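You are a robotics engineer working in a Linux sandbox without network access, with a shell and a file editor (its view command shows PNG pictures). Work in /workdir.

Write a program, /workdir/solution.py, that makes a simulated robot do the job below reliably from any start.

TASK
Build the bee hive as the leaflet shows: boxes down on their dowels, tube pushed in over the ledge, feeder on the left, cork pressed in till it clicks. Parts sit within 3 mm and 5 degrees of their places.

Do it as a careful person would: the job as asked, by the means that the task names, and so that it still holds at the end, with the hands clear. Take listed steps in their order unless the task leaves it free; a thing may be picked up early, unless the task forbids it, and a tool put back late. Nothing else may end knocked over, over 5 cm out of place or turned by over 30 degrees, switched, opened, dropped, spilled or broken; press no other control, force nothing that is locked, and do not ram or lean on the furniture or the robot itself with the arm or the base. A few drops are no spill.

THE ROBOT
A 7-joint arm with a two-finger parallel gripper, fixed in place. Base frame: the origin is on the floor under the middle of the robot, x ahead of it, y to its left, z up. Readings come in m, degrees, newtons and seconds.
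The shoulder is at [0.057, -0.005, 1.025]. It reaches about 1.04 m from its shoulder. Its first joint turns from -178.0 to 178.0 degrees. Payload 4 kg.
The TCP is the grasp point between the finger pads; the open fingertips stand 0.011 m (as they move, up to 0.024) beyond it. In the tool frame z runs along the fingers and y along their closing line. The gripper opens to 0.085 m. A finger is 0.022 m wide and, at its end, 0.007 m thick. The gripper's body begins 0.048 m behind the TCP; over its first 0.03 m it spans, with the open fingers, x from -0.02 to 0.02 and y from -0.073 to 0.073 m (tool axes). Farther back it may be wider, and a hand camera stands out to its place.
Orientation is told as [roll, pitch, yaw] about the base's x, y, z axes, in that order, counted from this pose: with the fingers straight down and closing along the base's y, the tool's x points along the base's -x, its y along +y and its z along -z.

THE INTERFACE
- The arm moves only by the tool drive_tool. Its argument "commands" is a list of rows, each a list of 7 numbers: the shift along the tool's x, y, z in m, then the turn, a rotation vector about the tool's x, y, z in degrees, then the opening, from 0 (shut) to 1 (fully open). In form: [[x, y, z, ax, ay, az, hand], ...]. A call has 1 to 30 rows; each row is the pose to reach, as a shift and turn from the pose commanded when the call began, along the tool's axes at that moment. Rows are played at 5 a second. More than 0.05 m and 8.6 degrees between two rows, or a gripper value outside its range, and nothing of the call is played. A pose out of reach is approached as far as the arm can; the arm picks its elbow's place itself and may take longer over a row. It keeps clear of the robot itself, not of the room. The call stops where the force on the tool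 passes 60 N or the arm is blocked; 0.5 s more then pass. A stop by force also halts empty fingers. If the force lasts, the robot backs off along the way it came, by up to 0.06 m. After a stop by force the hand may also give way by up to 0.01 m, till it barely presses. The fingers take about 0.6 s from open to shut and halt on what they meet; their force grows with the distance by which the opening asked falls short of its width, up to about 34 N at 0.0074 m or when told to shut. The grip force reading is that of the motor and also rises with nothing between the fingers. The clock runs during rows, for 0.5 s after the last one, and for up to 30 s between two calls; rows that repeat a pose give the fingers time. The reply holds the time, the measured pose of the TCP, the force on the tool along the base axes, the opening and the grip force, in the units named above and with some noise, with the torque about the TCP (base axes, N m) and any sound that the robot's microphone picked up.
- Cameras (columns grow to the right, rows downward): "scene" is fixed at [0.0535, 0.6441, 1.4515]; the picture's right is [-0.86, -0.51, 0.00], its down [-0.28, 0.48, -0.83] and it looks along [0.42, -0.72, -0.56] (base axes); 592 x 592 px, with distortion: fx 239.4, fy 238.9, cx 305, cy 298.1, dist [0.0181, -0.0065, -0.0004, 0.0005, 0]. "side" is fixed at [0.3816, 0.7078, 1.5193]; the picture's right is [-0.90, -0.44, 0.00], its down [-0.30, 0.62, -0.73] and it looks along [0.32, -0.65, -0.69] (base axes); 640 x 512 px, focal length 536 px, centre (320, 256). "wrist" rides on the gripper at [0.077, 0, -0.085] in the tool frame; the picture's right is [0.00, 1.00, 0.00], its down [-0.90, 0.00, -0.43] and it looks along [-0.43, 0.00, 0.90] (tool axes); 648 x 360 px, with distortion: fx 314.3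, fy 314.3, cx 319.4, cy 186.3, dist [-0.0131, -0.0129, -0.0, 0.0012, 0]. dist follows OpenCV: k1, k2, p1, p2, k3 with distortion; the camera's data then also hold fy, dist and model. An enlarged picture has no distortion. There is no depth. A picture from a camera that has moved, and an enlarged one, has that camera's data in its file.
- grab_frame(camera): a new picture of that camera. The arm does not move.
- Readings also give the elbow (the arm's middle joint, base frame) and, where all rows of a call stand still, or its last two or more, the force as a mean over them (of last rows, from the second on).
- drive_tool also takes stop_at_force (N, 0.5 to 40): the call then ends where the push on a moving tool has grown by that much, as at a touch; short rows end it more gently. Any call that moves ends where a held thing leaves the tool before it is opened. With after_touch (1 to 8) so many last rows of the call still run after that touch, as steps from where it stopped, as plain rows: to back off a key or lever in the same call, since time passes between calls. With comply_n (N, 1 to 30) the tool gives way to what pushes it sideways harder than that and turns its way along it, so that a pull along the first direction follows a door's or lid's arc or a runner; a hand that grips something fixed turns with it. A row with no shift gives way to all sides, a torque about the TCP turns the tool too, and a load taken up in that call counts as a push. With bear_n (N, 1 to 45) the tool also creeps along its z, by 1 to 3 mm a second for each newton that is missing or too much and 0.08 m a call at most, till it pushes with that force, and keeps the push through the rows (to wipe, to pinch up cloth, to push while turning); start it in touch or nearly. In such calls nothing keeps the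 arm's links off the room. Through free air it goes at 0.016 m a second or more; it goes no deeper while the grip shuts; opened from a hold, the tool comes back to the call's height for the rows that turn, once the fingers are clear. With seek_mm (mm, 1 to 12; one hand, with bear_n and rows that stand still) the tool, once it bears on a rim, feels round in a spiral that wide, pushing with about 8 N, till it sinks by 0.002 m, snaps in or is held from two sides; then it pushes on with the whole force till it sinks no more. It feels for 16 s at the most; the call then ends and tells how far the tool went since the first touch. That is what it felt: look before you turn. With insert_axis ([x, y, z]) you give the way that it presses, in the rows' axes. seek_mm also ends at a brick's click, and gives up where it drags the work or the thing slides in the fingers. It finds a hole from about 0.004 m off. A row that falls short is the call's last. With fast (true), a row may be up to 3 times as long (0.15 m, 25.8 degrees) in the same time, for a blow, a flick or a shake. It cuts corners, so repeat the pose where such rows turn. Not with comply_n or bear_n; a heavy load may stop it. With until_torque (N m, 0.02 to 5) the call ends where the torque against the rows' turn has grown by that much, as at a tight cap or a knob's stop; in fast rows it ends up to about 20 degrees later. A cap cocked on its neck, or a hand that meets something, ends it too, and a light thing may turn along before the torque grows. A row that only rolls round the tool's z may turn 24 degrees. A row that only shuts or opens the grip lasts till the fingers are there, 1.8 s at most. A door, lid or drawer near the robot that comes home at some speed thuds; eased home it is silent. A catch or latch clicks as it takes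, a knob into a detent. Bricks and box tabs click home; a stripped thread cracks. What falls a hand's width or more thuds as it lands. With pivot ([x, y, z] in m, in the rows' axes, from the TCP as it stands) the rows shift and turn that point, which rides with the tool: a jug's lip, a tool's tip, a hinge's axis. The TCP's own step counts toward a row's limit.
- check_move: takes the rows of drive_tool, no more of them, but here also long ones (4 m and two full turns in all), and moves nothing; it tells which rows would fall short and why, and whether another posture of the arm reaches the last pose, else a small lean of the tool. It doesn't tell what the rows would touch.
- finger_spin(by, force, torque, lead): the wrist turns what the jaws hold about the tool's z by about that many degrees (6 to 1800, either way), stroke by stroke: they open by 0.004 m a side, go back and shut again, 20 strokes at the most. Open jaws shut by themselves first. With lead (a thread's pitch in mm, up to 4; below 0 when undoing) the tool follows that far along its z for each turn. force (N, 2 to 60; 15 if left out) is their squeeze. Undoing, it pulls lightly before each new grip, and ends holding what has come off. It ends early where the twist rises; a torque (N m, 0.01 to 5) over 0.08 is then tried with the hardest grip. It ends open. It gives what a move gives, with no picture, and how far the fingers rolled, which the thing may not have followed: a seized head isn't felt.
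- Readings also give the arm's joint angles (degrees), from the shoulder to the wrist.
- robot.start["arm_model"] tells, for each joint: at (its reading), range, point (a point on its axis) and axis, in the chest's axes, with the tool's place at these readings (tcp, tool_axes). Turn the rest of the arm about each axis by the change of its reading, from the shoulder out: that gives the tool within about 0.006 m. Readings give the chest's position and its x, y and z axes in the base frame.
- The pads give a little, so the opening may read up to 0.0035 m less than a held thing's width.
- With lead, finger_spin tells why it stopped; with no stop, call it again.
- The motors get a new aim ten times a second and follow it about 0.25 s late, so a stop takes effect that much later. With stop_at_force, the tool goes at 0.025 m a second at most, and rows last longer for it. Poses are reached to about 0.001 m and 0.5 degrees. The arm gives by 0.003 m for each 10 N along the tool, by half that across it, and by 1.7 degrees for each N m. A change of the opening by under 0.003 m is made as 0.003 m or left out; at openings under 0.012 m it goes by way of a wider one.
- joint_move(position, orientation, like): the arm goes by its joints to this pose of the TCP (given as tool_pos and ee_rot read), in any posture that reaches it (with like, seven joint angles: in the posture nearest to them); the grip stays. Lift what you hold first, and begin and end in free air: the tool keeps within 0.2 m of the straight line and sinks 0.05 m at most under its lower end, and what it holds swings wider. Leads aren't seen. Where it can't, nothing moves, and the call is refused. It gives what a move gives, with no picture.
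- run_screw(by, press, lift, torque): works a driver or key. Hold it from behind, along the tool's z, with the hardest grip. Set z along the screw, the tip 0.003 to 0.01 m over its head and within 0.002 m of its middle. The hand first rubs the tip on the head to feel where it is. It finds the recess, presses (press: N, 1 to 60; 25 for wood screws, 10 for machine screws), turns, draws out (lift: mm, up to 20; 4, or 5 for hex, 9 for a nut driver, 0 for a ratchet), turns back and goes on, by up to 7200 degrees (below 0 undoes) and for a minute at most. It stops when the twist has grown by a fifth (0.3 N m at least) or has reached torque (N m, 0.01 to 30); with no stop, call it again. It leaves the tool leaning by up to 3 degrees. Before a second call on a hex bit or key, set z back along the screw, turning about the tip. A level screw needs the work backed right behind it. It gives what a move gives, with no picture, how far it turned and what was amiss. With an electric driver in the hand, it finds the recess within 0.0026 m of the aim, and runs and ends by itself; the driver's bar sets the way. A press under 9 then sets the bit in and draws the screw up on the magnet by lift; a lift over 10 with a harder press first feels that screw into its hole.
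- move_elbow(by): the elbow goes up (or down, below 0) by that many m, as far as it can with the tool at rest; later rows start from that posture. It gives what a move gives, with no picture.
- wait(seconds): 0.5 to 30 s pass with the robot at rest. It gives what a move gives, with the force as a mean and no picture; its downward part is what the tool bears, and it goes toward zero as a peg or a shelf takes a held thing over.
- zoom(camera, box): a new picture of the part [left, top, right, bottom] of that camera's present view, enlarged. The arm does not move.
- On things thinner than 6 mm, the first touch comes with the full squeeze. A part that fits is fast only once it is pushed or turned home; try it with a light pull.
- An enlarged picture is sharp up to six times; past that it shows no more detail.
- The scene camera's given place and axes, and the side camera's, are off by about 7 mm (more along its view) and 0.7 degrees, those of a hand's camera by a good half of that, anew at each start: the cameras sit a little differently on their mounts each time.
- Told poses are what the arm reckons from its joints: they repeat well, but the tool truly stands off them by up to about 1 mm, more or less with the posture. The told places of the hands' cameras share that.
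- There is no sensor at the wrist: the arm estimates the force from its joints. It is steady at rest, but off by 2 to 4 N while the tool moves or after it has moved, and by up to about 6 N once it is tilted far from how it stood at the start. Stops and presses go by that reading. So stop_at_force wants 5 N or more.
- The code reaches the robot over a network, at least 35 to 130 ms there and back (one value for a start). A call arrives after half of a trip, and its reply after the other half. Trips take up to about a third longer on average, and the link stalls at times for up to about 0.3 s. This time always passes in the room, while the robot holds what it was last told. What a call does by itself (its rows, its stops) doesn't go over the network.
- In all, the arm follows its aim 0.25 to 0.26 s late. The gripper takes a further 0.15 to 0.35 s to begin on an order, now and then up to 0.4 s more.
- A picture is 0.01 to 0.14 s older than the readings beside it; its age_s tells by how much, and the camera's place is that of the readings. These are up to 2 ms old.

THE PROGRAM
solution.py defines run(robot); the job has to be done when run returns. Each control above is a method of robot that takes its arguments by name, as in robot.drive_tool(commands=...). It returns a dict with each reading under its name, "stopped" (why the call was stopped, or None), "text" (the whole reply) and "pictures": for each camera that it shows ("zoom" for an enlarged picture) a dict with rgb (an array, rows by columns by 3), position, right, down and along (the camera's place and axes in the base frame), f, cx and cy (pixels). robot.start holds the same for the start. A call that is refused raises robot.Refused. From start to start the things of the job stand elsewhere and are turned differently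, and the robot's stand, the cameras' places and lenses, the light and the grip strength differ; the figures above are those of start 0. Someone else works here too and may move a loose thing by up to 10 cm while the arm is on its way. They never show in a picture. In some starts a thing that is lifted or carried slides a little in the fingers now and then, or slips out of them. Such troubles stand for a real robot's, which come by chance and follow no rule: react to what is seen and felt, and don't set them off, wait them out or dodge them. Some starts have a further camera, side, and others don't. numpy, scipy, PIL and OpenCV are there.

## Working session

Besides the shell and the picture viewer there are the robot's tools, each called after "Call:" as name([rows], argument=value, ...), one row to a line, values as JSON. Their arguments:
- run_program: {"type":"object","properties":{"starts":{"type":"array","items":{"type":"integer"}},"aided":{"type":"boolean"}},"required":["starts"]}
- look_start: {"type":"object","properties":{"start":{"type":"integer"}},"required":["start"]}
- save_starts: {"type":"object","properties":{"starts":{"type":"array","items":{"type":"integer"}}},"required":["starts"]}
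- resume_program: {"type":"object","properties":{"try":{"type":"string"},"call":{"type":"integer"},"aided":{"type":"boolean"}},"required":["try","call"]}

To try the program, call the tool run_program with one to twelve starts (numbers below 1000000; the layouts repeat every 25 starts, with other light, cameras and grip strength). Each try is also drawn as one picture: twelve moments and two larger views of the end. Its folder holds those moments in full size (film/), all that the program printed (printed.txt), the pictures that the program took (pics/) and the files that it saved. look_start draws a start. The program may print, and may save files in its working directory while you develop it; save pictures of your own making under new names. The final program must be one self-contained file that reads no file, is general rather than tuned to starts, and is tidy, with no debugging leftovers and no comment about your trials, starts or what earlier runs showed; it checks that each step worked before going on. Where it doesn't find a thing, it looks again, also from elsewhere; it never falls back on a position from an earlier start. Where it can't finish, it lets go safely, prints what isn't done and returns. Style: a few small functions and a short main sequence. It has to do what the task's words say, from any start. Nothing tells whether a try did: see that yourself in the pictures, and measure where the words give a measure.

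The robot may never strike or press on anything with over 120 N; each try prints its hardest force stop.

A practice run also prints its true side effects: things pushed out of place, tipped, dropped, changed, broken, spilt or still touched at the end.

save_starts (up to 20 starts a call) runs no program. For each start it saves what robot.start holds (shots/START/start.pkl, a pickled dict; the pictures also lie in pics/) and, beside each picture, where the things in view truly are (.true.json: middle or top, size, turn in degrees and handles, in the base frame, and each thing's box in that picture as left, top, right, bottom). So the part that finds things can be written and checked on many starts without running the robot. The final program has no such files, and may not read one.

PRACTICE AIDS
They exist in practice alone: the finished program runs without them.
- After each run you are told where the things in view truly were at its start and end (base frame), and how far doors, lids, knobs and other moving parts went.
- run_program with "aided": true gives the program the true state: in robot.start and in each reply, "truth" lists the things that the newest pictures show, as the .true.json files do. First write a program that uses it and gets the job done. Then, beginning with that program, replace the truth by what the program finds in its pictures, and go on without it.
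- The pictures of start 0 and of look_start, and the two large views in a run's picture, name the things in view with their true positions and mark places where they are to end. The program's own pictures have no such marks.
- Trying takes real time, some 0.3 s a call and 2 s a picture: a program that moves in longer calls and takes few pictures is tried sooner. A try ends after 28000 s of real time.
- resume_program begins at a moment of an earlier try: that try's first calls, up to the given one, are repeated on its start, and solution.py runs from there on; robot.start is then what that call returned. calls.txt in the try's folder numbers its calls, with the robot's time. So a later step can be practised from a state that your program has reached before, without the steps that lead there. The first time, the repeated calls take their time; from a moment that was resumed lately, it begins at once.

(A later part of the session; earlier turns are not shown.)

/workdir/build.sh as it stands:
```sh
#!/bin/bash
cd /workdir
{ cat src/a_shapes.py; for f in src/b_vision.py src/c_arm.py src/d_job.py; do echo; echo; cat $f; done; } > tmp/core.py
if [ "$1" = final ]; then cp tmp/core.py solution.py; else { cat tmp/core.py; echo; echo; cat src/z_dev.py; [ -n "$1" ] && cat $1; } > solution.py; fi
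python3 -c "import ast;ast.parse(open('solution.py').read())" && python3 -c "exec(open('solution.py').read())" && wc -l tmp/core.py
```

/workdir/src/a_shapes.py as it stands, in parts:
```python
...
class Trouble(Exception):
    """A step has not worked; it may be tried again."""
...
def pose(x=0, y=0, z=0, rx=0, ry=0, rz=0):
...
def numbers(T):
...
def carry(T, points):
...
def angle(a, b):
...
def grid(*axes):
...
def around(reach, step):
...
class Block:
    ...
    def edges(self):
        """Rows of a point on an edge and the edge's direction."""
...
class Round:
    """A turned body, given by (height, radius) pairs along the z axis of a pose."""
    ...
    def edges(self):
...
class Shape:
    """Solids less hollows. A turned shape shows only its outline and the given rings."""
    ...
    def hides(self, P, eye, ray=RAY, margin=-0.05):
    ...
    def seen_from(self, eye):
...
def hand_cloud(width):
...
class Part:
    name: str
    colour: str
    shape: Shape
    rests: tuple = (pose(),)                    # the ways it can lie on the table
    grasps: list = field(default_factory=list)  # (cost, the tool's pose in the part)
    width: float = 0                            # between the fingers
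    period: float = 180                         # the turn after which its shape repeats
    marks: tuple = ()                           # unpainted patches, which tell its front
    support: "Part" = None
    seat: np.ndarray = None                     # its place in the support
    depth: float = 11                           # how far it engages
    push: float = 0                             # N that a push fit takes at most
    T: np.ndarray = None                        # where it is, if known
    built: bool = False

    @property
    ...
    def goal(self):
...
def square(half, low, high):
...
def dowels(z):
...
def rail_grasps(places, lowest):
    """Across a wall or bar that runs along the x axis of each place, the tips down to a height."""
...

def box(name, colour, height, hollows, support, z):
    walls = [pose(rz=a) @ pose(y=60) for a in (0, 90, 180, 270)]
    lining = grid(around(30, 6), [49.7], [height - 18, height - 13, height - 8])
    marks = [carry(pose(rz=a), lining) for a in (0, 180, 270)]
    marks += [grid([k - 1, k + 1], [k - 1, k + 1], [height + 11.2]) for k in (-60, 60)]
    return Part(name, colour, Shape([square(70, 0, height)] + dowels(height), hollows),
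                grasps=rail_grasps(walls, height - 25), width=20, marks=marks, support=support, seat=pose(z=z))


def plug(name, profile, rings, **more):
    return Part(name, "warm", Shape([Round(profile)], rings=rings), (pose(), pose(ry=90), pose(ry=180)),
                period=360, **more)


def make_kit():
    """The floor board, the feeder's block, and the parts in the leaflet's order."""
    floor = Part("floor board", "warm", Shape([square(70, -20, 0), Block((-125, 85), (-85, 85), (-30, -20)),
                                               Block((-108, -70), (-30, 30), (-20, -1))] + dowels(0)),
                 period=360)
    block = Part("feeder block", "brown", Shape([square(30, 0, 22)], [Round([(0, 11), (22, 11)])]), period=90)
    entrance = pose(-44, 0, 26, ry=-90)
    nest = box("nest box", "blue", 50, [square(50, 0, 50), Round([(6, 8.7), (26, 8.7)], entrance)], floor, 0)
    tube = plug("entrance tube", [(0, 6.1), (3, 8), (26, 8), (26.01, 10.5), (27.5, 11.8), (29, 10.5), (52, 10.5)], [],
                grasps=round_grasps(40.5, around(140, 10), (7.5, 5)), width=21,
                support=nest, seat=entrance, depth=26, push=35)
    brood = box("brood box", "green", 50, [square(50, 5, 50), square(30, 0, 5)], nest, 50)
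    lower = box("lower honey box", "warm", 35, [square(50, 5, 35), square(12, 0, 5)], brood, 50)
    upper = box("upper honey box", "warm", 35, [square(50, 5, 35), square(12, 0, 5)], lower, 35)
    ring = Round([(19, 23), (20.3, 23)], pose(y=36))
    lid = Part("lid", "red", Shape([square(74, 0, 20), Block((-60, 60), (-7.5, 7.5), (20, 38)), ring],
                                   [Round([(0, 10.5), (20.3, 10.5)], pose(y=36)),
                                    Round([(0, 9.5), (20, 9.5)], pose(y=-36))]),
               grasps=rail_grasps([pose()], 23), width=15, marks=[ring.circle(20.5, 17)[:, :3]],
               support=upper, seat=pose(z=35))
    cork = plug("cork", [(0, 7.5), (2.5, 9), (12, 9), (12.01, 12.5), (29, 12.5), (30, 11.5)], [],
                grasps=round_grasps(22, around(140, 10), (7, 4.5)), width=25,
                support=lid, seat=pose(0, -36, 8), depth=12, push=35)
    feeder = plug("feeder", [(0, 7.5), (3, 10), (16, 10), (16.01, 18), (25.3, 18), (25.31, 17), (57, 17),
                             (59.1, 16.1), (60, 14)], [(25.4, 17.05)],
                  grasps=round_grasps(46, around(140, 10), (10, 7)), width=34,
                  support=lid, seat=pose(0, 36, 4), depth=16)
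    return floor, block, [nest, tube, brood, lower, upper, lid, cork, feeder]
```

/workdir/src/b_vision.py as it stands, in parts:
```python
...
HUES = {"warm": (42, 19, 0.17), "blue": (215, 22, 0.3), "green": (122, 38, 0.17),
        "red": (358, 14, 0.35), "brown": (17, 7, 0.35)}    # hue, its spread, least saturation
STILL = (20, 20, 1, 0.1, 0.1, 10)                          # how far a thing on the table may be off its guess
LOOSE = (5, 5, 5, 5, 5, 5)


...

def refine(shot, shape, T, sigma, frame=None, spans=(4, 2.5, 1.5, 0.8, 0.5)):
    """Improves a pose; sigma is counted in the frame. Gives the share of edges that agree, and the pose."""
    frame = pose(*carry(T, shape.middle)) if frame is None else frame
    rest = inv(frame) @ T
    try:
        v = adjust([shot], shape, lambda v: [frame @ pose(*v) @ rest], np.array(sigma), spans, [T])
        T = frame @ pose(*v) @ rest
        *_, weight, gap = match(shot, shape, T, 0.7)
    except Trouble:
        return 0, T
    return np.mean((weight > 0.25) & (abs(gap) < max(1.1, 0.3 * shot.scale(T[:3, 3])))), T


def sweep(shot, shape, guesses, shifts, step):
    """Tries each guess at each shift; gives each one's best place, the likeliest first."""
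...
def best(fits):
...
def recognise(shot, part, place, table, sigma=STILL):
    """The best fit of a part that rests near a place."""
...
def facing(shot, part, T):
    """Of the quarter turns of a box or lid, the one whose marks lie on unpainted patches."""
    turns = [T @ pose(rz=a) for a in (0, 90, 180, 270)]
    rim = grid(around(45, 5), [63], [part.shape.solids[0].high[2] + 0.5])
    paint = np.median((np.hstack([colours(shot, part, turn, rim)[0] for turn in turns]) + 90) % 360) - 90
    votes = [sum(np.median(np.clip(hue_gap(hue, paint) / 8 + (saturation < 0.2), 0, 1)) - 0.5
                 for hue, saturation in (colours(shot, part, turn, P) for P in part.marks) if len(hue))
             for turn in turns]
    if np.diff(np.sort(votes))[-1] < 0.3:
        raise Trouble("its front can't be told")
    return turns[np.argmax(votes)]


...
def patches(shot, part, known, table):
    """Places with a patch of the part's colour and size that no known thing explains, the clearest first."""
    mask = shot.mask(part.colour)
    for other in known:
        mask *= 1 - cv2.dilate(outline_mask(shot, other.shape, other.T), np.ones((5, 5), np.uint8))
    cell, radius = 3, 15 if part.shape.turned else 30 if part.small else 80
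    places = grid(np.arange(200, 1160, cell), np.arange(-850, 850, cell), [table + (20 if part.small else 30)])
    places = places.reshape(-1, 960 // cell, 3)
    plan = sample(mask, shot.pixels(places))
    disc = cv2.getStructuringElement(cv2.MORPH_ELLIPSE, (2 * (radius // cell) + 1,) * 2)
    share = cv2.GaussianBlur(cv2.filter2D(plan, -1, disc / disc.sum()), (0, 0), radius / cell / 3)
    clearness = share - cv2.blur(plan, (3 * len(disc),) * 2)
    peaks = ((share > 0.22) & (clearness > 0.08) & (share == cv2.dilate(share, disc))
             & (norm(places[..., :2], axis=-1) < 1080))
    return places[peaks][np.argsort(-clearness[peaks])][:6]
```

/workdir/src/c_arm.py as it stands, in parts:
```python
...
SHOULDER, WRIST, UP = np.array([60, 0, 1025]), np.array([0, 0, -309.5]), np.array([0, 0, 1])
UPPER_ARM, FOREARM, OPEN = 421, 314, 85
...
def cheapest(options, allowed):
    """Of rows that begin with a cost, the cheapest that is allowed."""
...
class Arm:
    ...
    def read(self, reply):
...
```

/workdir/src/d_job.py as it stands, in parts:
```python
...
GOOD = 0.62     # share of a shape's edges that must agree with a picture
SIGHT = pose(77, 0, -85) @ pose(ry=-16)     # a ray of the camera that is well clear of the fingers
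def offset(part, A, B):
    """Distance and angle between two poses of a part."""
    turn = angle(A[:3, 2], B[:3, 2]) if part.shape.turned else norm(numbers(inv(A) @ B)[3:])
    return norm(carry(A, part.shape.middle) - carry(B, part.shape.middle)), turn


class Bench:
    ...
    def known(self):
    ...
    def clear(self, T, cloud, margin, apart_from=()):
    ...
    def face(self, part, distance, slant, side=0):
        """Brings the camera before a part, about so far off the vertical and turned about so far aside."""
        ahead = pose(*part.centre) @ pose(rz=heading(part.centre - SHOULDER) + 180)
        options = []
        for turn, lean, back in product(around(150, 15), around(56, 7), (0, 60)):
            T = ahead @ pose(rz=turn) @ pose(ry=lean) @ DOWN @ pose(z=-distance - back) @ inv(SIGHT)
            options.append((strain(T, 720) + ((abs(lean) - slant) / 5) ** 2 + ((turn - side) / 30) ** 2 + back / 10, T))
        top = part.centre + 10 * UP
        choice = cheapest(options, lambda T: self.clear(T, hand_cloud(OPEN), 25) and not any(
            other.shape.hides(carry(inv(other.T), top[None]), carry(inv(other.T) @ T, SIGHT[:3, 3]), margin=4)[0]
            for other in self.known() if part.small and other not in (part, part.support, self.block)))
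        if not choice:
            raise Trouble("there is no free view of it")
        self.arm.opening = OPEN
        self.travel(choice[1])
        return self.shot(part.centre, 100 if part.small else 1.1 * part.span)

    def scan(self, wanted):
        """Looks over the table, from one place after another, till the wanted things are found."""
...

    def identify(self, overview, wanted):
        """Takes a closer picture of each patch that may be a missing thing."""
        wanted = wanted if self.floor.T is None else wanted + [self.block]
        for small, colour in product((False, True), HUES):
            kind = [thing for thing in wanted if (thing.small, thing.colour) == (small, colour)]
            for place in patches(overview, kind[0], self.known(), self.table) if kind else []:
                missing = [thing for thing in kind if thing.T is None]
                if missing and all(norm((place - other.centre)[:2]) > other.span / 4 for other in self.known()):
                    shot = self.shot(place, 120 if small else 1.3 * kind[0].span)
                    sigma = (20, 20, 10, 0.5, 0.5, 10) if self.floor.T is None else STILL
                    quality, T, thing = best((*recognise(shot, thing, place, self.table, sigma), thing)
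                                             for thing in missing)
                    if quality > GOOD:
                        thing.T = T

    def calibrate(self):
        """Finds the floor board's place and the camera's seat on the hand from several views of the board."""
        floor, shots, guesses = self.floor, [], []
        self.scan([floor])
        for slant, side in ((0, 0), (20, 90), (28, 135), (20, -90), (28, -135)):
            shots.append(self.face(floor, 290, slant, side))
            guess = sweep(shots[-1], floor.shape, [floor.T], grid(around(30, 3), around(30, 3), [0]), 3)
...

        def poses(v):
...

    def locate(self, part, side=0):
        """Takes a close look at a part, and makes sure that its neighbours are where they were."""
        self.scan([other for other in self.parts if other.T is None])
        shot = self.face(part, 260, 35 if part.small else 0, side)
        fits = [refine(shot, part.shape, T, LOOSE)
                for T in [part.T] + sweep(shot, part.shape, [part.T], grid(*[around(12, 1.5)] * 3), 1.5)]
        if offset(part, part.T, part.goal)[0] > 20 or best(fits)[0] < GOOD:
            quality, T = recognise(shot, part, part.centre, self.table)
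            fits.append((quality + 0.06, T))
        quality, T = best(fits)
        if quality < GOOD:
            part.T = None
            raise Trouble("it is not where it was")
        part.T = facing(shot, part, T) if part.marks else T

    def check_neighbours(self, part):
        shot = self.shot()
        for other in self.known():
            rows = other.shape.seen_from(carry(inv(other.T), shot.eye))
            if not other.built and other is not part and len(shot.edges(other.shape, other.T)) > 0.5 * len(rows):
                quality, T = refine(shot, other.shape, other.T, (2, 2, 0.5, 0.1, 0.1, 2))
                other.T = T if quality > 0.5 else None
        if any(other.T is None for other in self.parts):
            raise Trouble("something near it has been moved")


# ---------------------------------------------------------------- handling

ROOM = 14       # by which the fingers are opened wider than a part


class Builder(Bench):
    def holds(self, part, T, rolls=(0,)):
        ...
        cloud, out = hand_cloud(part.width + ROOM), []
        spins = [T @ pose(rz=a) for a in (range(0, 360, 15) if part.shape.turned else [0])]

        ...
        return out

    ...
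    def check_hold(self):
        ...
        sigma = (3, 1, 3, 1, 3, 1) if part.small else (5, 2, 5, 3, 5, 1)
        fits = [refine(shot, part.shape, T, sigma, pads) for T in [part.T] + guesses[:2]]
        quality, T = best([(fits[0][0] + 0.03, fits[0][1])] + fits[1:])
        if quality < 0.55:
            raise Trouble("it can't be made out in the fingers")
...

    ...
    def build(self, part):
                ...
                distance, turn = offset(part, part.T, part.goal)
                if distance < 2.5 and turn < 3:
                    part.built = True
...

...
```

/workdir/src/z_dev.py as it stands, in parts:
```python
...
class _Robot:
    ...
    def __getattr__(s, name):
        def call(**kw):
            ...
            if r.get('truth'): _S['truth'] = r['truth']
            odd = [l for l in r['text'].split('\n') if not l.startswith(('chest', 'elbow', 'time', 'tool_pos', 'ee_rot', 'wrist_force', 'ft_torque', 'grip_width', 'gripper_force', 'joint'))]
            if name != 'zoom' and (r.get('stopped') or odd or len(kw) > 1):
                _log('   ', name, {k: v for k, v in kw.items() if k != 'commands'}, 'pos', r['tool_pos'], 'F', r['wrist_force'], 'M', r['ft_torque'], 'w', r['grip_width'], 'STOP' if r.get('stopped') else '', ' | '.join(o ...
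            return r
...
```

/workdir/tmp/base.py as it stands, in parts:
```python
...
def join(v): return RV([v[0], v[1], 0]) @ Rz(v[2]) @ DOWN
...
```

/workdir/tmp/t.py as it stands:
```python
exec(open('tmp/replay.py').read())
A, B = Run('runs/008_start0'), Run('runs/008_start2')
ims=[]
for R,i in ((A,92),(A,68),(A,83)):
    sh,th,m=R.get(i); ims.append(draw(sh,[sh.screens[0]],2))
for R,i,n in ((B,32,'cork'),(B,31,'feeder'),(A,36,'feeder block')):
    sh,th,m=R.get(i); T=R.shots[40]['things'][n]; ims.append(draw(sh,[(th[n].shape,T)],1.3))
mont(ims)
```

View /workdir/tmp/a.png

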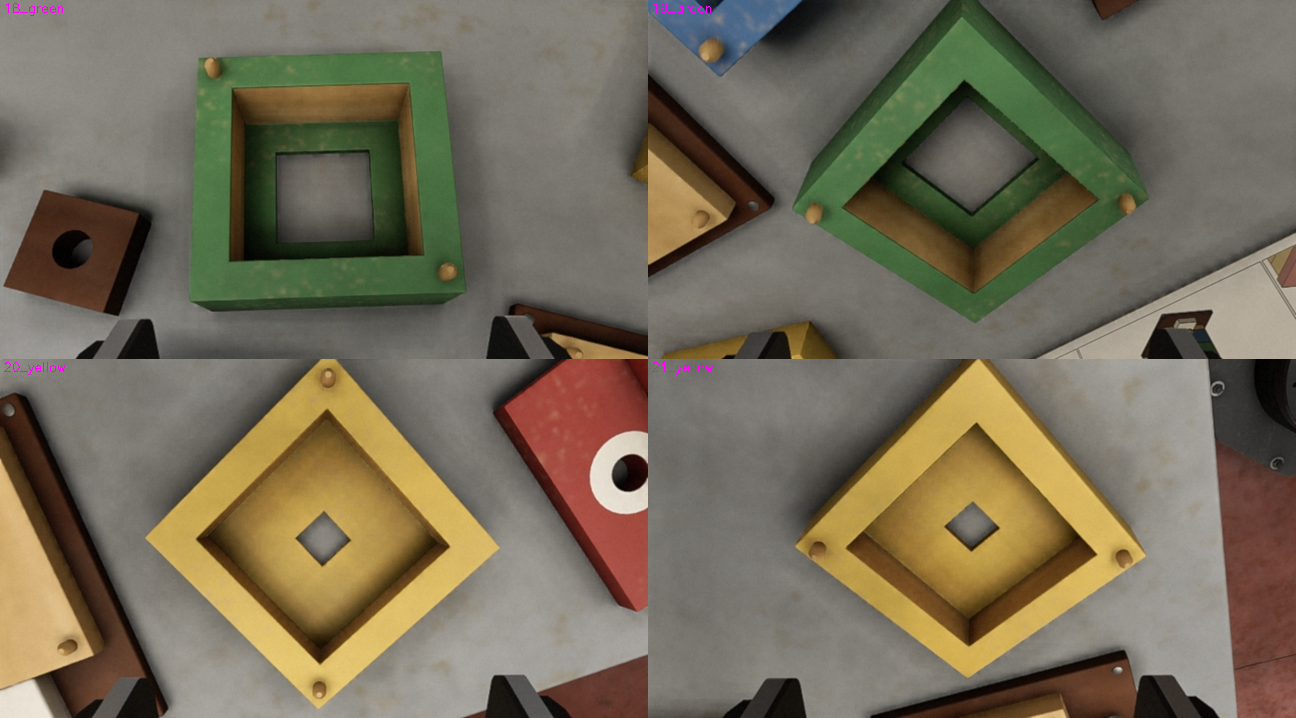

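```bash
cd /workdir && sed -i 's/R.shots\[40\]/R.shots[41 if R is B else 40]/' tmp/t.py && python3 tmp/t.py && echo ok
```

```text
ok
```

View /workdir/tmp/a.png

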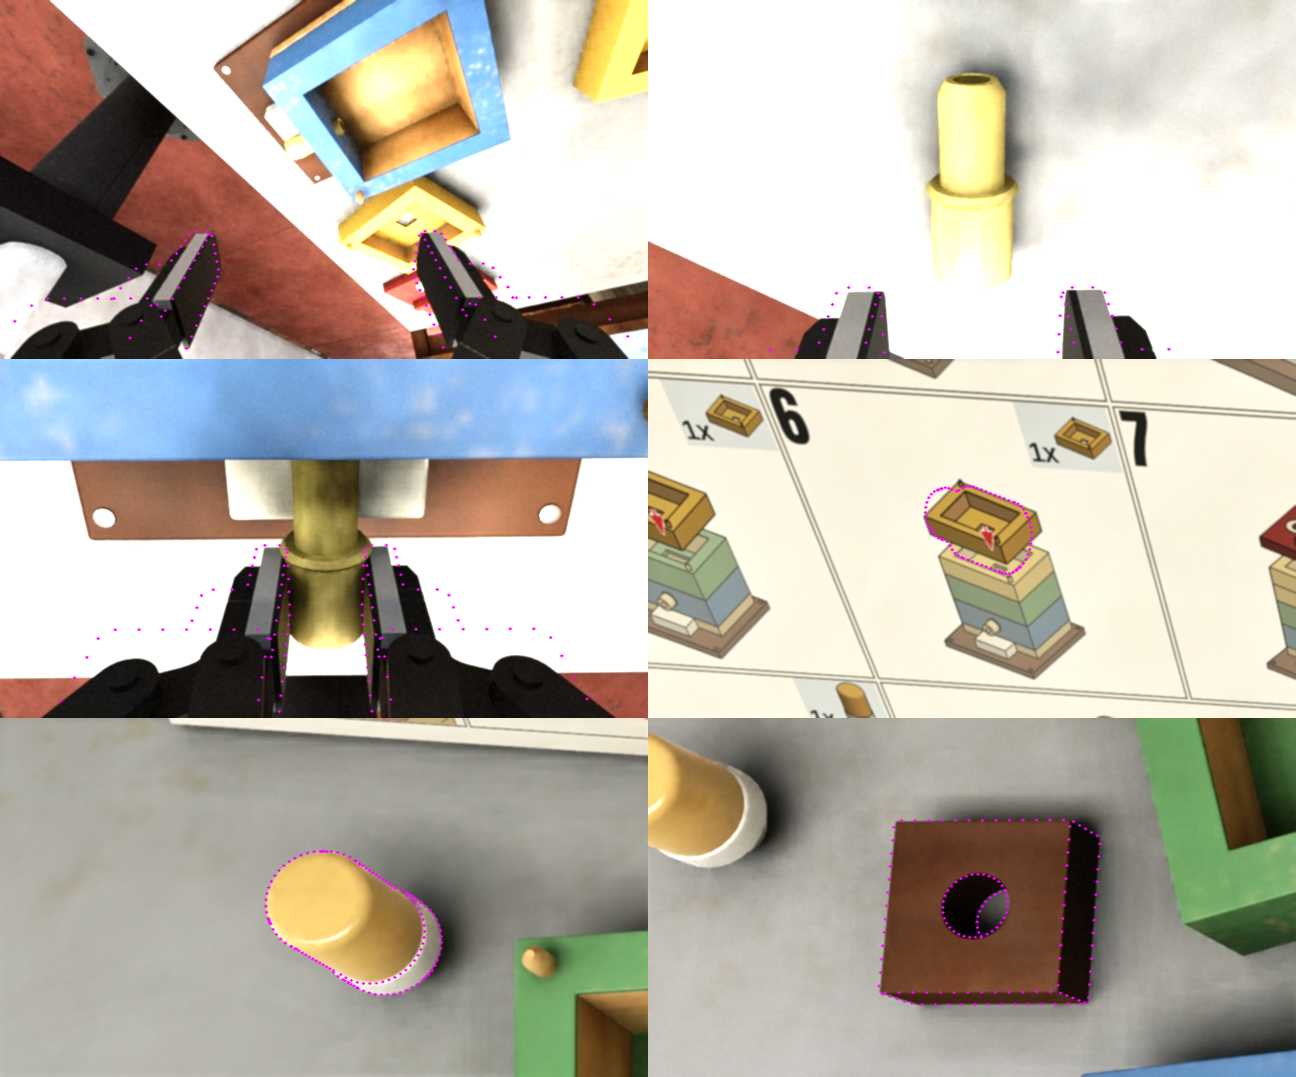

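```bash
cd /workdir && python3 - <<'EOF'
p='src/a_shapes.py'; s=open(p).read()
s=s.replace('''    period: float = 180                         # the turn after which its shape repeats
''','''    period: int = 180                           # the turn after which its shape repeats
    spins: tuple = (0,)                         # the turns that make no difference to it
''')
a=s.index("def box("); b=s.index("def plug(")
s=s[:a]+'''def box(name, colour, height, hollows, marks=(), **more):
    walls = [pose(rz=a) @ pose(y=60) for a in (0, 90, 180, 270)]
    tips = [grid(k + around(1, 1), k + around(1, 1), [height + 11.2]) for k in (-60, 60)]
    return Part(name, colour, Shape([square(70, 0, height)] + dowels(height), hollows), width=20,
                grasps=rail_grasps(walls, height - 25), marks=tips + list(marks),
                spins=(0,) if marks else (0, 180), **more)


'''+s[b:]
s=s.replace("period=360, **more)","period=360, spins=range(0, 360, 15), **more)")
s=s.replace('''    nest = box("nest box", "blue", 50, [square(50, 0, 50), Round([(6, 8.7), (26, 8.7)], entrance)], floor, 0)''',
'''    lining = [carry(pose(rz=a), grid(around(30, 6), [49.7], [27, 32, 37])) for a in (0, 180, 270)]
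    nest = box("nest box", "blue", 50, [square(50, 0, 50), Round([(6, 8.7), (26, 8.7)], entrance)], lining,
               support=floor, seat=pose())''')
s=s.replace("square(30, 0, 5)], nest, 50)","square(30, 0, 5)], support=nest, seat=pose(z=50))")
s=s.replace("square(12, 0, 5)], brood, 50)","square(12, 0, 5)],\n                support=brood, seat=pose(z=50))")
s=s.replace("square(12, 0, 5)], lower, 35)","square(12, 0, 5)],\n                support=lower, seat=pose(z=35))")
open(p,'w').write(s)

p='src/b_vision.py'; s=open(p).read()
s=s.replace('''    turns = [T @ pose(rz=a) for a in (0, 90, 180, 270)]
    rim''','''    turns = [T @ pose(rz=a) for a in range(0, 360 // len(part.spins), 90)]
    rim''')
s=s.replace("spans=(4, 2.5, 1.5, 0.8, 0.5)):","spans=WIDE):")
s=s.replace("LOOSE = (5, 5, 5, 5, 5, 5)","LOOSE = (5, 5, 5, 5, 5, 5)\nWIDE, NARROW = (4, 2.5, 1.5, 0.8, 0.5), (1.2, 0.8, 0.5)     # how far edges are sought, round by round")
s=s.replace("< 1080))","< 1030))")
open(p,'w').write(s)

p='src/d_job.py'; s=open(p).read()
s=s.replace('''    turn = angle(A[:3, 2], B[:3, 2]) if part.shape.turned else norm(numbers(inv(A) @ B)[3:])
''','''    turn = (angle(A[:3, 2], B[:3, 2]) if part.shape.turned
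            else min(norm(numbers(inv(A) @ B @ pose(rz=a))[3:]) for a in part.spins))
''')
s=s.replace('''        top = part.centre + 10 * UP
        choice = cheapest(options, lambda T: self.clear(T, hand_cloud(OPEN), 25) and not any(
            other.shape.hides(carry(inv(other.T), top[None]), carry(inv(other.T) @ T, SIGHT[:3, 3]), margin=4)[0]
            for other in self.known() if part.small and other not in (part, part.support, self.block)))
''','''        head = carry(part.T, part.shape.points[part.shape.points[:, 2] > part.depth + 3][::7])

        def hidden(T):
            return np.any([other.shape.hides(carry(inv(other.T), head), carry(inv(other.T) @ T, SIGHT[:3, 3]))
                           for other in self.known() if other is not part] + [np.zeros(len(head))], 0).mean()
        choice = cheapest(options, lambda T: self.clear(T, hand_cloud(OPEN), 25) and hidden(T) < 0.15)
''')
a=s.index("    def identify("); b=s.index("    def calibrate(")
s=s[:a]+'''    def identify(self, overview, wanted):
        """Takes a closer picture of each patch that may be a missing thing."""
        wanted = wanted if self.floor.T is None else wanted + [self.block]
        for small, colour in product((False, True), HUES):
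            kind = [thing for thing in wanted if (thing.small, thing.colour) == (small, colour)]
            for place in patches(overview, kind[0], self.known(), self.table) if kind else []:
                missing = [thing for thing in kind if thing.T is None]
                if missing and all(norm((place - other.centre)[:2]) > other.span / 4 for other in self.known()):
                    shot = self.shot(place, 120 if small else 1.3 * kind[0].span)
                    sigma = (20, 20, 10, 0.5, 0.5, 10) if self.floor.T is None else STILL
                    quality, T, thing = best((*recognise(shot, thing, place, self.table, sigma), thing)
                                             for thing in missing)
                    if quality > (0.73 if thing.shape.turned else GOOD):
                        thing.T = T

'''+s[b:]
a=s.index("    def locate("); b=s.index("# ---------------------------------------------------------------- handling")
s=s[:a]+'''    def locate(self, part, side=0):
        """Takes a close look at a part, in its seat or wherever it is."""
        self.scan([other for other in self.parts if other.T is None])
        shot = self.face(part, 260, 35 if part.small else 0, side)
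        quality, T, seated = 0, None, offset(part, part.T, part.goal)[0] < 20
        if seated and part.small:
            depths = np.outer(np.arange(-1, part.depth + 2, 0.5), part.goal[:3, 2])
            quality, T = best(refine(shot, part.shape, T, (0.3, 0.3, 3, 0.1, 0.1, 0.1), T, NARROW)
                              for T in [part.goal] + sweep(shot, part.shape, [part.goal], depths, 1))
        if quality < GOOD:
            guesses = [part.T] + sweep(shot, part.shape, [part.T], grid(*[around(12, 1.5)] * 3), 1.5)
            quality, T = best(refine(shot, part.shape, T, LOOSE) for T in guesses)
        if quality < GOOD or not seated:
            quality, T = best([(quality - 0.08, T), recognise(shot, part, part.centre, self.table)])
        if quality < GOOD:
            part.T = None
            raise Trouble("it is not where it was")
        part.T = facing(shot, part, T) if part.marks else T

    def check_neighbours(self, part):
        """Makes sure that the loose things round a part are where they were."""
        shot = self.shot()
        for other in self.known():
            rows = other.shape.seen_from(carry(inv(other.T), shot.eye))
            if (not other.built and 0 < norm(other.centre - part.centre) < (other.span + part.span) / 2 + 60
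                    and len(shot.edges(other.shape, other.T)) > 0.4 * len(rows)):
                quality, T = refine(shot, other.shape, other.T, (2, 2, 0.5, 0.1, 0.1, 2))
                other.T = T if quality > 0.5 else None
        self.scan([other for other in self.parts if other.T is None])


'''+s[b:]
s=s.replace("for a in (range(0, 360, 15) if part.shape.turned else [0])]","for a in part.spins]")
s=s.replace("        spins = [T @ pose(rz=a) for a in part.spins]\n","        spins = [T @ pose(rz=a) for a in part.spins]\n")
s=s.replace('''        fits = [refine(shot, part.shape, T, sigma, pads) for T in [part.T] + guesses[:2]]
        quality, T = best([(fits[0][0] + 0.03, fits[0][1])] + fits[1:])
''','''        quality, T = refine(shot, part.shape, part.T, sigma, pads, NARROW)
        quality, T = best([(quality + 0.03, T)] + [refine(shot, part.shape, T, sigma, pads, spans)
                                                   for T, spans in product(guesses[:2], (WIDE, NARROW))])
''')
s=s.replace('''                if distance < 2.5 and turn < 3:''','''                if distance < 2.5 and turn < 3 or part.small and distance < 20:''')
open(p,'w').write(s)

p='src/z_dev.py'; s=open(p).read()
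s=s.replace("'gripper_force', 'joint'))]","'gripper_force', 'joint', 'mean force'))]")
s=s.replace("(r.get('stopped') or odd or len(kw) > 1)","(r.get('stopped') or odd or kw.get('stop_at_force', 10) != 10 or 'bear_n' in kw)")
s=s.replace("' | '.join(odd))","' | '.join(odd).replace('the force on the tool changed by as much as was asked; the commanded pose now lies on the row\\'s line, as far along', 'touch'))")
open(p,'w').write(s)
EOF
./build.sh
```

```text
872 tmp/core.py
```

Call:
run_program(starts=[0,2,5,9], aided=true)

```text
start 0: the program ran to its end; ended at 12 s after 6 calls; force stops 0; side effects: none; picture: runs/009_start0/film.png
truly, at the start (base frame, m): blue nest box middle [0.596, 0.2, 0.77], turned 6.0 degrees; green brood box middle [0.793, 0.2, 0.77], turned 106.0 degrees; yellow honey box middle [0.616, -0.23, 0.763], turned 23.0 degrees; yellow honey box middle [0.908, -0.071, 0.763], turned -13.0 degrees; red hive lid middle [0.601, -0.442, 0.759], turned -73.0 degrees; syrup feeder middle [0.754, 0.426, 0.77], turned -166.0 degrees; bamboo entrance tube middle [0.535, 0.337, 0.75], turned -60.0 degrees; cork middle [0.617, 0.361, 0.755], turned -57.0 degrees
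truly, at the end (base frame, m): blue nest box middle [0.596, 0.2, 0.77], turned 6.0 degrees; green brood box middle [0.793, 0.2, 0.77], turned 106.0 degrees; yellow honey box middle [0.616, -0.23, 0.763], turned 23.0 degrees; yellow honey box middle [0.908, -0.071, 0.763], turned -13.0 degrees; red hive lid middle [0.601, -0.442, 0.759], turned -73.0 degrees; syrup feeder middle [0.754, 0.426, 0.77], turned -166.0 degrees; bamboo entrance tube middle [0.535, 0.337, 0.75], turned -60.0 degrees; cork middle [0.617, 0.361, 0.755], turned -57.0 degrees
solution.py:654: RuntimeWarning: Mean of empty slice.
  for other in self.known() if other is not part] + [np.zeros(len(head))], 0).mean()
  ret = ret.dtype.type(ret / rcount)
Stopped: there is no free view of it
built 0 calls 6 time 9.8 cpu 4

start 2: the program ran to its end; ended at 12 s after 6 calls; force stops 0; side effects: none; picture: runs/009_start2/film.png
truly, at the start (base frame, m): blue nest box middle [0.522, 0.223, 0.77], turned -92.0 degrees; green brood box middle [0.709, 0.208, 0.77], turned -86.0 degrees; yellow honey box middle [0.534, -0.199, 0.763], turned -83.0 degrees; yellow honey box middle [0.804, -0.171, 0.763], turned -140.0 degrees; red hive lid middle [0.604, -0.384, 0.759], turned -178.0 degrees; syrup feeder middle [0.784, 0.342, 0.77], turned 57.0 degrees; bamboo entrance tube middle [0.564, 0.343, 0.75], turned -105.0 degrees; cork middle [0.646, 0.445, 0.755], turned -118.0 degrees; feeder block middle [0.67, 0.33, 0.751], turned -90.0 degrees
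truly, at the end (base frame, m): blue nest box middle [0.522, 0.223, 0.77], turned -92.0 degrees; green brood box middle [0.709, 0.208, 0.77], turned -86.0 degrees; yellow honey box middle [0.534, -0.199, 0.763], turned -83.0 degrees; yellow honey box middle [0.804, -0.171, 0.763], turned -140.0 degrees; red hive lid middle [0.604, -0.384, 0.759], turned -178.0 degrees; syrup feeder middle [0.784, 0.342, 0.77], turned 57.0 degrees; bamboo entrance tube middle [0.564, 0.343, 0.75], turned -105.0 degrees; cork middle [0.646, 0.445, 0.755], turned -118.0 degrees
solution.py:654: RuntimeWarning: Mean of empty slice.
  for other in self.known() if other is not part] + [np.zeros(len(head))], 0).mean()
  ret = ret.dtype.type(ret / rcount)
Stopped: there is no free view of it
built 0 calls 6 time 9.6 cpu 4

start 5: the program ran to its end; ended at 13 s after 7 calls; force stops 0; side effects: none; picture: runs/009_start5/film.png
truly, at the start (base frame, m): blue nest box middle [0.522, 0.248, 0.77], turned 104.0 degrees; green brood box middle [0.704, 0.255, 0.77], turned -81.0 degrees; yellow honey box middle [0.542, -0.155, 0.763], turned -73.0 degrees; yellow honey box middle [0.834, 0.01, 0.763], turned 75.0 degrees; red hive lid middle [0.587, -0.372, 0.759], turned 93.0 degrees; syrup feeder middle [0.67, 0.38, 0.776], turned -90.0 degrees; bamboo entrance tube middle [0.524, 0.374, 0.75], turned -122.0 degrees; cork middle [0.705, 0.454, 0.755], turned -63.0 degrees
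truly, at the end (base frame, m): blue nest box middle [0.522, 0.248, 0.77], turned 104.0 degrees; green brood box middle [0.704, 0.255, 0.77], turned -81.0 degrees; yellow honey box middle [0.542, -0.155, 0.763], turned -73.0 degrees; yellow honey box middle [0.834, 0.01, 0.763], turned 75.0 degrees; red hive lid middle [0.587, -0.372, 0.759], turned 93.0 degrees; syrup feeder middle [0.67, 0.38, 0.776], turned -90.0 degrees; bamboo entrance tube middle [0.524, 0.374, 0.75], turned -122.0 degrees; cork middle [0.705, 0.454, 0.755], turned -63.0 degrees
solution.py:654: RuntimeWarning: Mean of empty slice.
  for other in self.known() if other is not part] + [np.zeros(len(head))], 0).mean()
  ret = ret.dtype.type(ret / rcount)
Stopped: there is no free view of it
built 0 calls 7 time 9.5 cpu 6

start 9: the program ran to its end; ended at 11 s after 6 calls; force stops 0; side effects: none; picture: runs/009_start9/film.png
truly, at the start (base frame, m): blue nest box middle [0.463, 0.307, 0.77], turned -1.0 degrees; green brood box middle [0.666, 0.26, 0.77], turned -104.0 degrees; yellow honey box middle [0.539, -0.175, 0.763], turned -92.0 degrees; yellow honey box middle [0.784, -0.032, 0.763], turned -129.0 degrees; red hive lid middle [0.572, -0.399, 0.759], turned 134.0 degrees; syrup feeder middle [0.705, 0.402, 0.757], turned -151.0 degrees; bamboo entrance tube middle [0.428, 0.455, 0.75], turned -80.0 degrees; cork middle [0.527, 0.462, 0.755], turned 111.0 degrees
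truly, at the end (base frame, m): blue nest box middle [0.463, 0.307, 0.77], turned -1.0 degrees; green brood box middle [0.666, 0.26, 0.77], turned -104.0 degrees; yellow honey box middle [0.539, -0.175, 0.763], turned -92.0 degrees; yellow honey box middle [0.784, -0.032, 0.763], turned -129.0 degrees; red hive lid middle [0.572, -0.399, 0.759], turned 134.0 degrees; syrup feeder middle [0.705, 0.402, 0.757], turned -151.0 degrees; bamboo entrance tube middle [0.428, 0.455, 0.75], turned -80.0 degrees; cork middle [0.527, 0.462, 0.755], turned 111.0 degrees
solution.py:654: RuntimeWarning: Mean of empty slice.
  for other in self.known() if other is not part] + [np.zeros(len(head))], 0).mean()
  ret = ret.dtype.type(ret / rcount)
Stopped: there is no free view of it
built 0 calls 6 time 9.2 cpu 4
```

```bash
cd /workdir && sed -i 's/part.shape.points\[:, 2\] > part.depth + 3\]\[::7\]/part.shape.points[:, 2] > part.shape.middle[2] + 2][::7]/' src/d_job.py && ./build.sh
```

```text
872 tmp/core.py
```

Call:
run_program(starts=[0,5,9], aided=true)

```text
start 0: the program ran to its end; ended at 257 s after 141 calls; force stops 0; side effects: none; picture: runs/010_start0/film.png
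truly, at the start (base frame, m): blue nest box middle [0.596, 0.2, 0.77], turned 6.0 degrees; green brood box middle [0.793, 0.2, 0.77], turned 106.0 degrees; yellow honey box middle [0.616, -0.23, 0.763], turned 23.0 degrees; yellow honey box middle [0.908, -0.071, 0.763], turned -13.0 degrees; red hive lid middle [0.601, -0.442, 0.759], turned -73.0 degrees; syrup feeder middle [0.754, 0.426, 0.77], turned -166.0 degrees; bamboo entrance tube middle [0.535, 0.337, 0.75], turned -60.0 degrees; cork middle [0.617, 0.361, 0.755], turned -57.0 degrees
truly, at the end (base frame, m): blue nest box middle [0.67, -0.01, 0.8], turned -90.0 degrees; green brood box middle [0.671, -0.01, 0.85], turned 90.0 degrees; yellow honey box middle [0.616, -0.23, 0.763], turned 23.0 degrees; yellow honey box middle [0.908, -0.071, 0.763], turned -13.0 degrees; red hive lid middle [0.601, -0.442, 0.759], turned -73.0 degrees; syrup feeder middle [0.754, 0.426, 0.77], turned -166.0 degrees; bamboo entrance tube middle [0.6, -0.011, 0.795], turned -89.0 degrees; cork middle [0.617, 0.361, 0.755], turned -57.0 degrees; leaflet middle [1.071, 0.25, 0.873], turned -81.0 degrees; feeder block middle [0.72, 0.33, 0.751], turned -90.0 degrees
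lower honey box: there is no free way
lower honey box: there is no free way
lower honey box: there is no free way
lower honey box: there is no free way
lower honey box: there is no free way
lower honey box: there is no free way
Stopped: the lower honey box would not go in place
built 3 calls 141 time 255.2 cpu 80

start 5: the program ran to its end; ended at 463 s after 283 calls; force stops 0; side effects: none; picture: runs/010_start5/film.png
truly, at the start (base frame, m): blue nest box middle [0.522, 0.248, 0.77], turned 104.0 degrees; green brood box middle [0.704, 0.255, 0.77], turned -81.0 degrees; yellow honey box middle [0.542, -0.155, 0.763], turned -73.0 degrees; yellow honey box middle [0.834, 0.01, 0.763], turned 75.0 degrees; red hive lid middle [0.587, -0.372, 0.759], turned 93.0 degrees; syrup feeder middle [0.67, 0.38, 0.776], turned -90.0 degrees; bamboo entrance tube middle [0.524, 0.374, 0.75], turned -122.0 degrees; cork middle [0.705, 0.454, 0.755], turned -63.0 degrees
truly, at the end (base frame, m): blue nest box middle [0.62, 0.04, 0.8], turned -90.0 degrees; green brood box middle [0.619, 0.04, 0.85], turned -90.0 degrees; yellow honey box middle [0.619, 0.039, 0.928], turned -91.0 degrees; yellow honey box middle [0.619, 0.04, 0.893], turned 89.0 degrees; red hive lid middle [0.62, 0.039, 0.959], turned -91.0 degrees; syrup feeder middle [0.62, 0.075, 0.974], turned -78.0 degrees; bamboo entrance tube middle [0.549, 0.04, 0.795], turned -87.0 degrees; cork middle [0.619, 0.003, 0.964], turned -60.0 degrees
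nest box: its front can't be told
built 8 calls 283 time 463.3 cpu 94

start 9: the program ran to its end; ended at 374 s after 209 calls; force stops 0; side effects: none; picture: runs/010_start9/film.png
truly, at the start (base frame, m): blue nest box middle [0.463, 0.307, 0.77], turned -1.0 degrees; green brood box middle [0.666, 0.26, 0.77], turned -104.0 degrees; yellow honey box middle [0.539, -0.175, 0.763], turned -92.0 degrees; yellow honey box middle [0.784, -0.032, 0.763], turned -129.0 degrees; red hive lid middle [0.572, -0.399, 0.759], turned 134.0 degrees; syrup feeder middle [0.705, 0.402, 0.757], turned -151.0 degrees; bamboo entrance tube middle [0.428, 0.455, 0.75], turned -80.0 degrees; cork middle [0.527, 0.462, 0.755], turned 111.0 degrees
truly, at the end (base frame, m): blue nest box middle [0.57, 0.09, 0.8], turned -90.0 degrees; green brood box middle [0.57, 0.09, 0.85], turned -91.0 degrees; yellow honey box middle [0.571, 0.089, 0.928], turned -90.0 degrees; yellow honey box middle [0.571, 0.09, 0.893], turned -91.0 degrees; red hive lid middle [0.572, -0.399, 0.759], turned 134.0 degrees; syrup feeder middle [0.705, 0.402, 0.757], turned -151.0 degrees; bamboo entrance tube middle [0.499, 0.091, 0.795], turned -89.0 degrees; cork middle [0.527, 0.462, 0.755], turned 111.0 degrees
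nest box: its front can't be told
nest box: its front can't be told
lid: it is not where it was
lid: it is not where it was
lid: it is not where it was
lid: it is not where it was
lid: it is not where it was
lid: it is not where it was
Stopped: the lid would not go in place
built 5 calls 209 time 373.5 cpu 79
```

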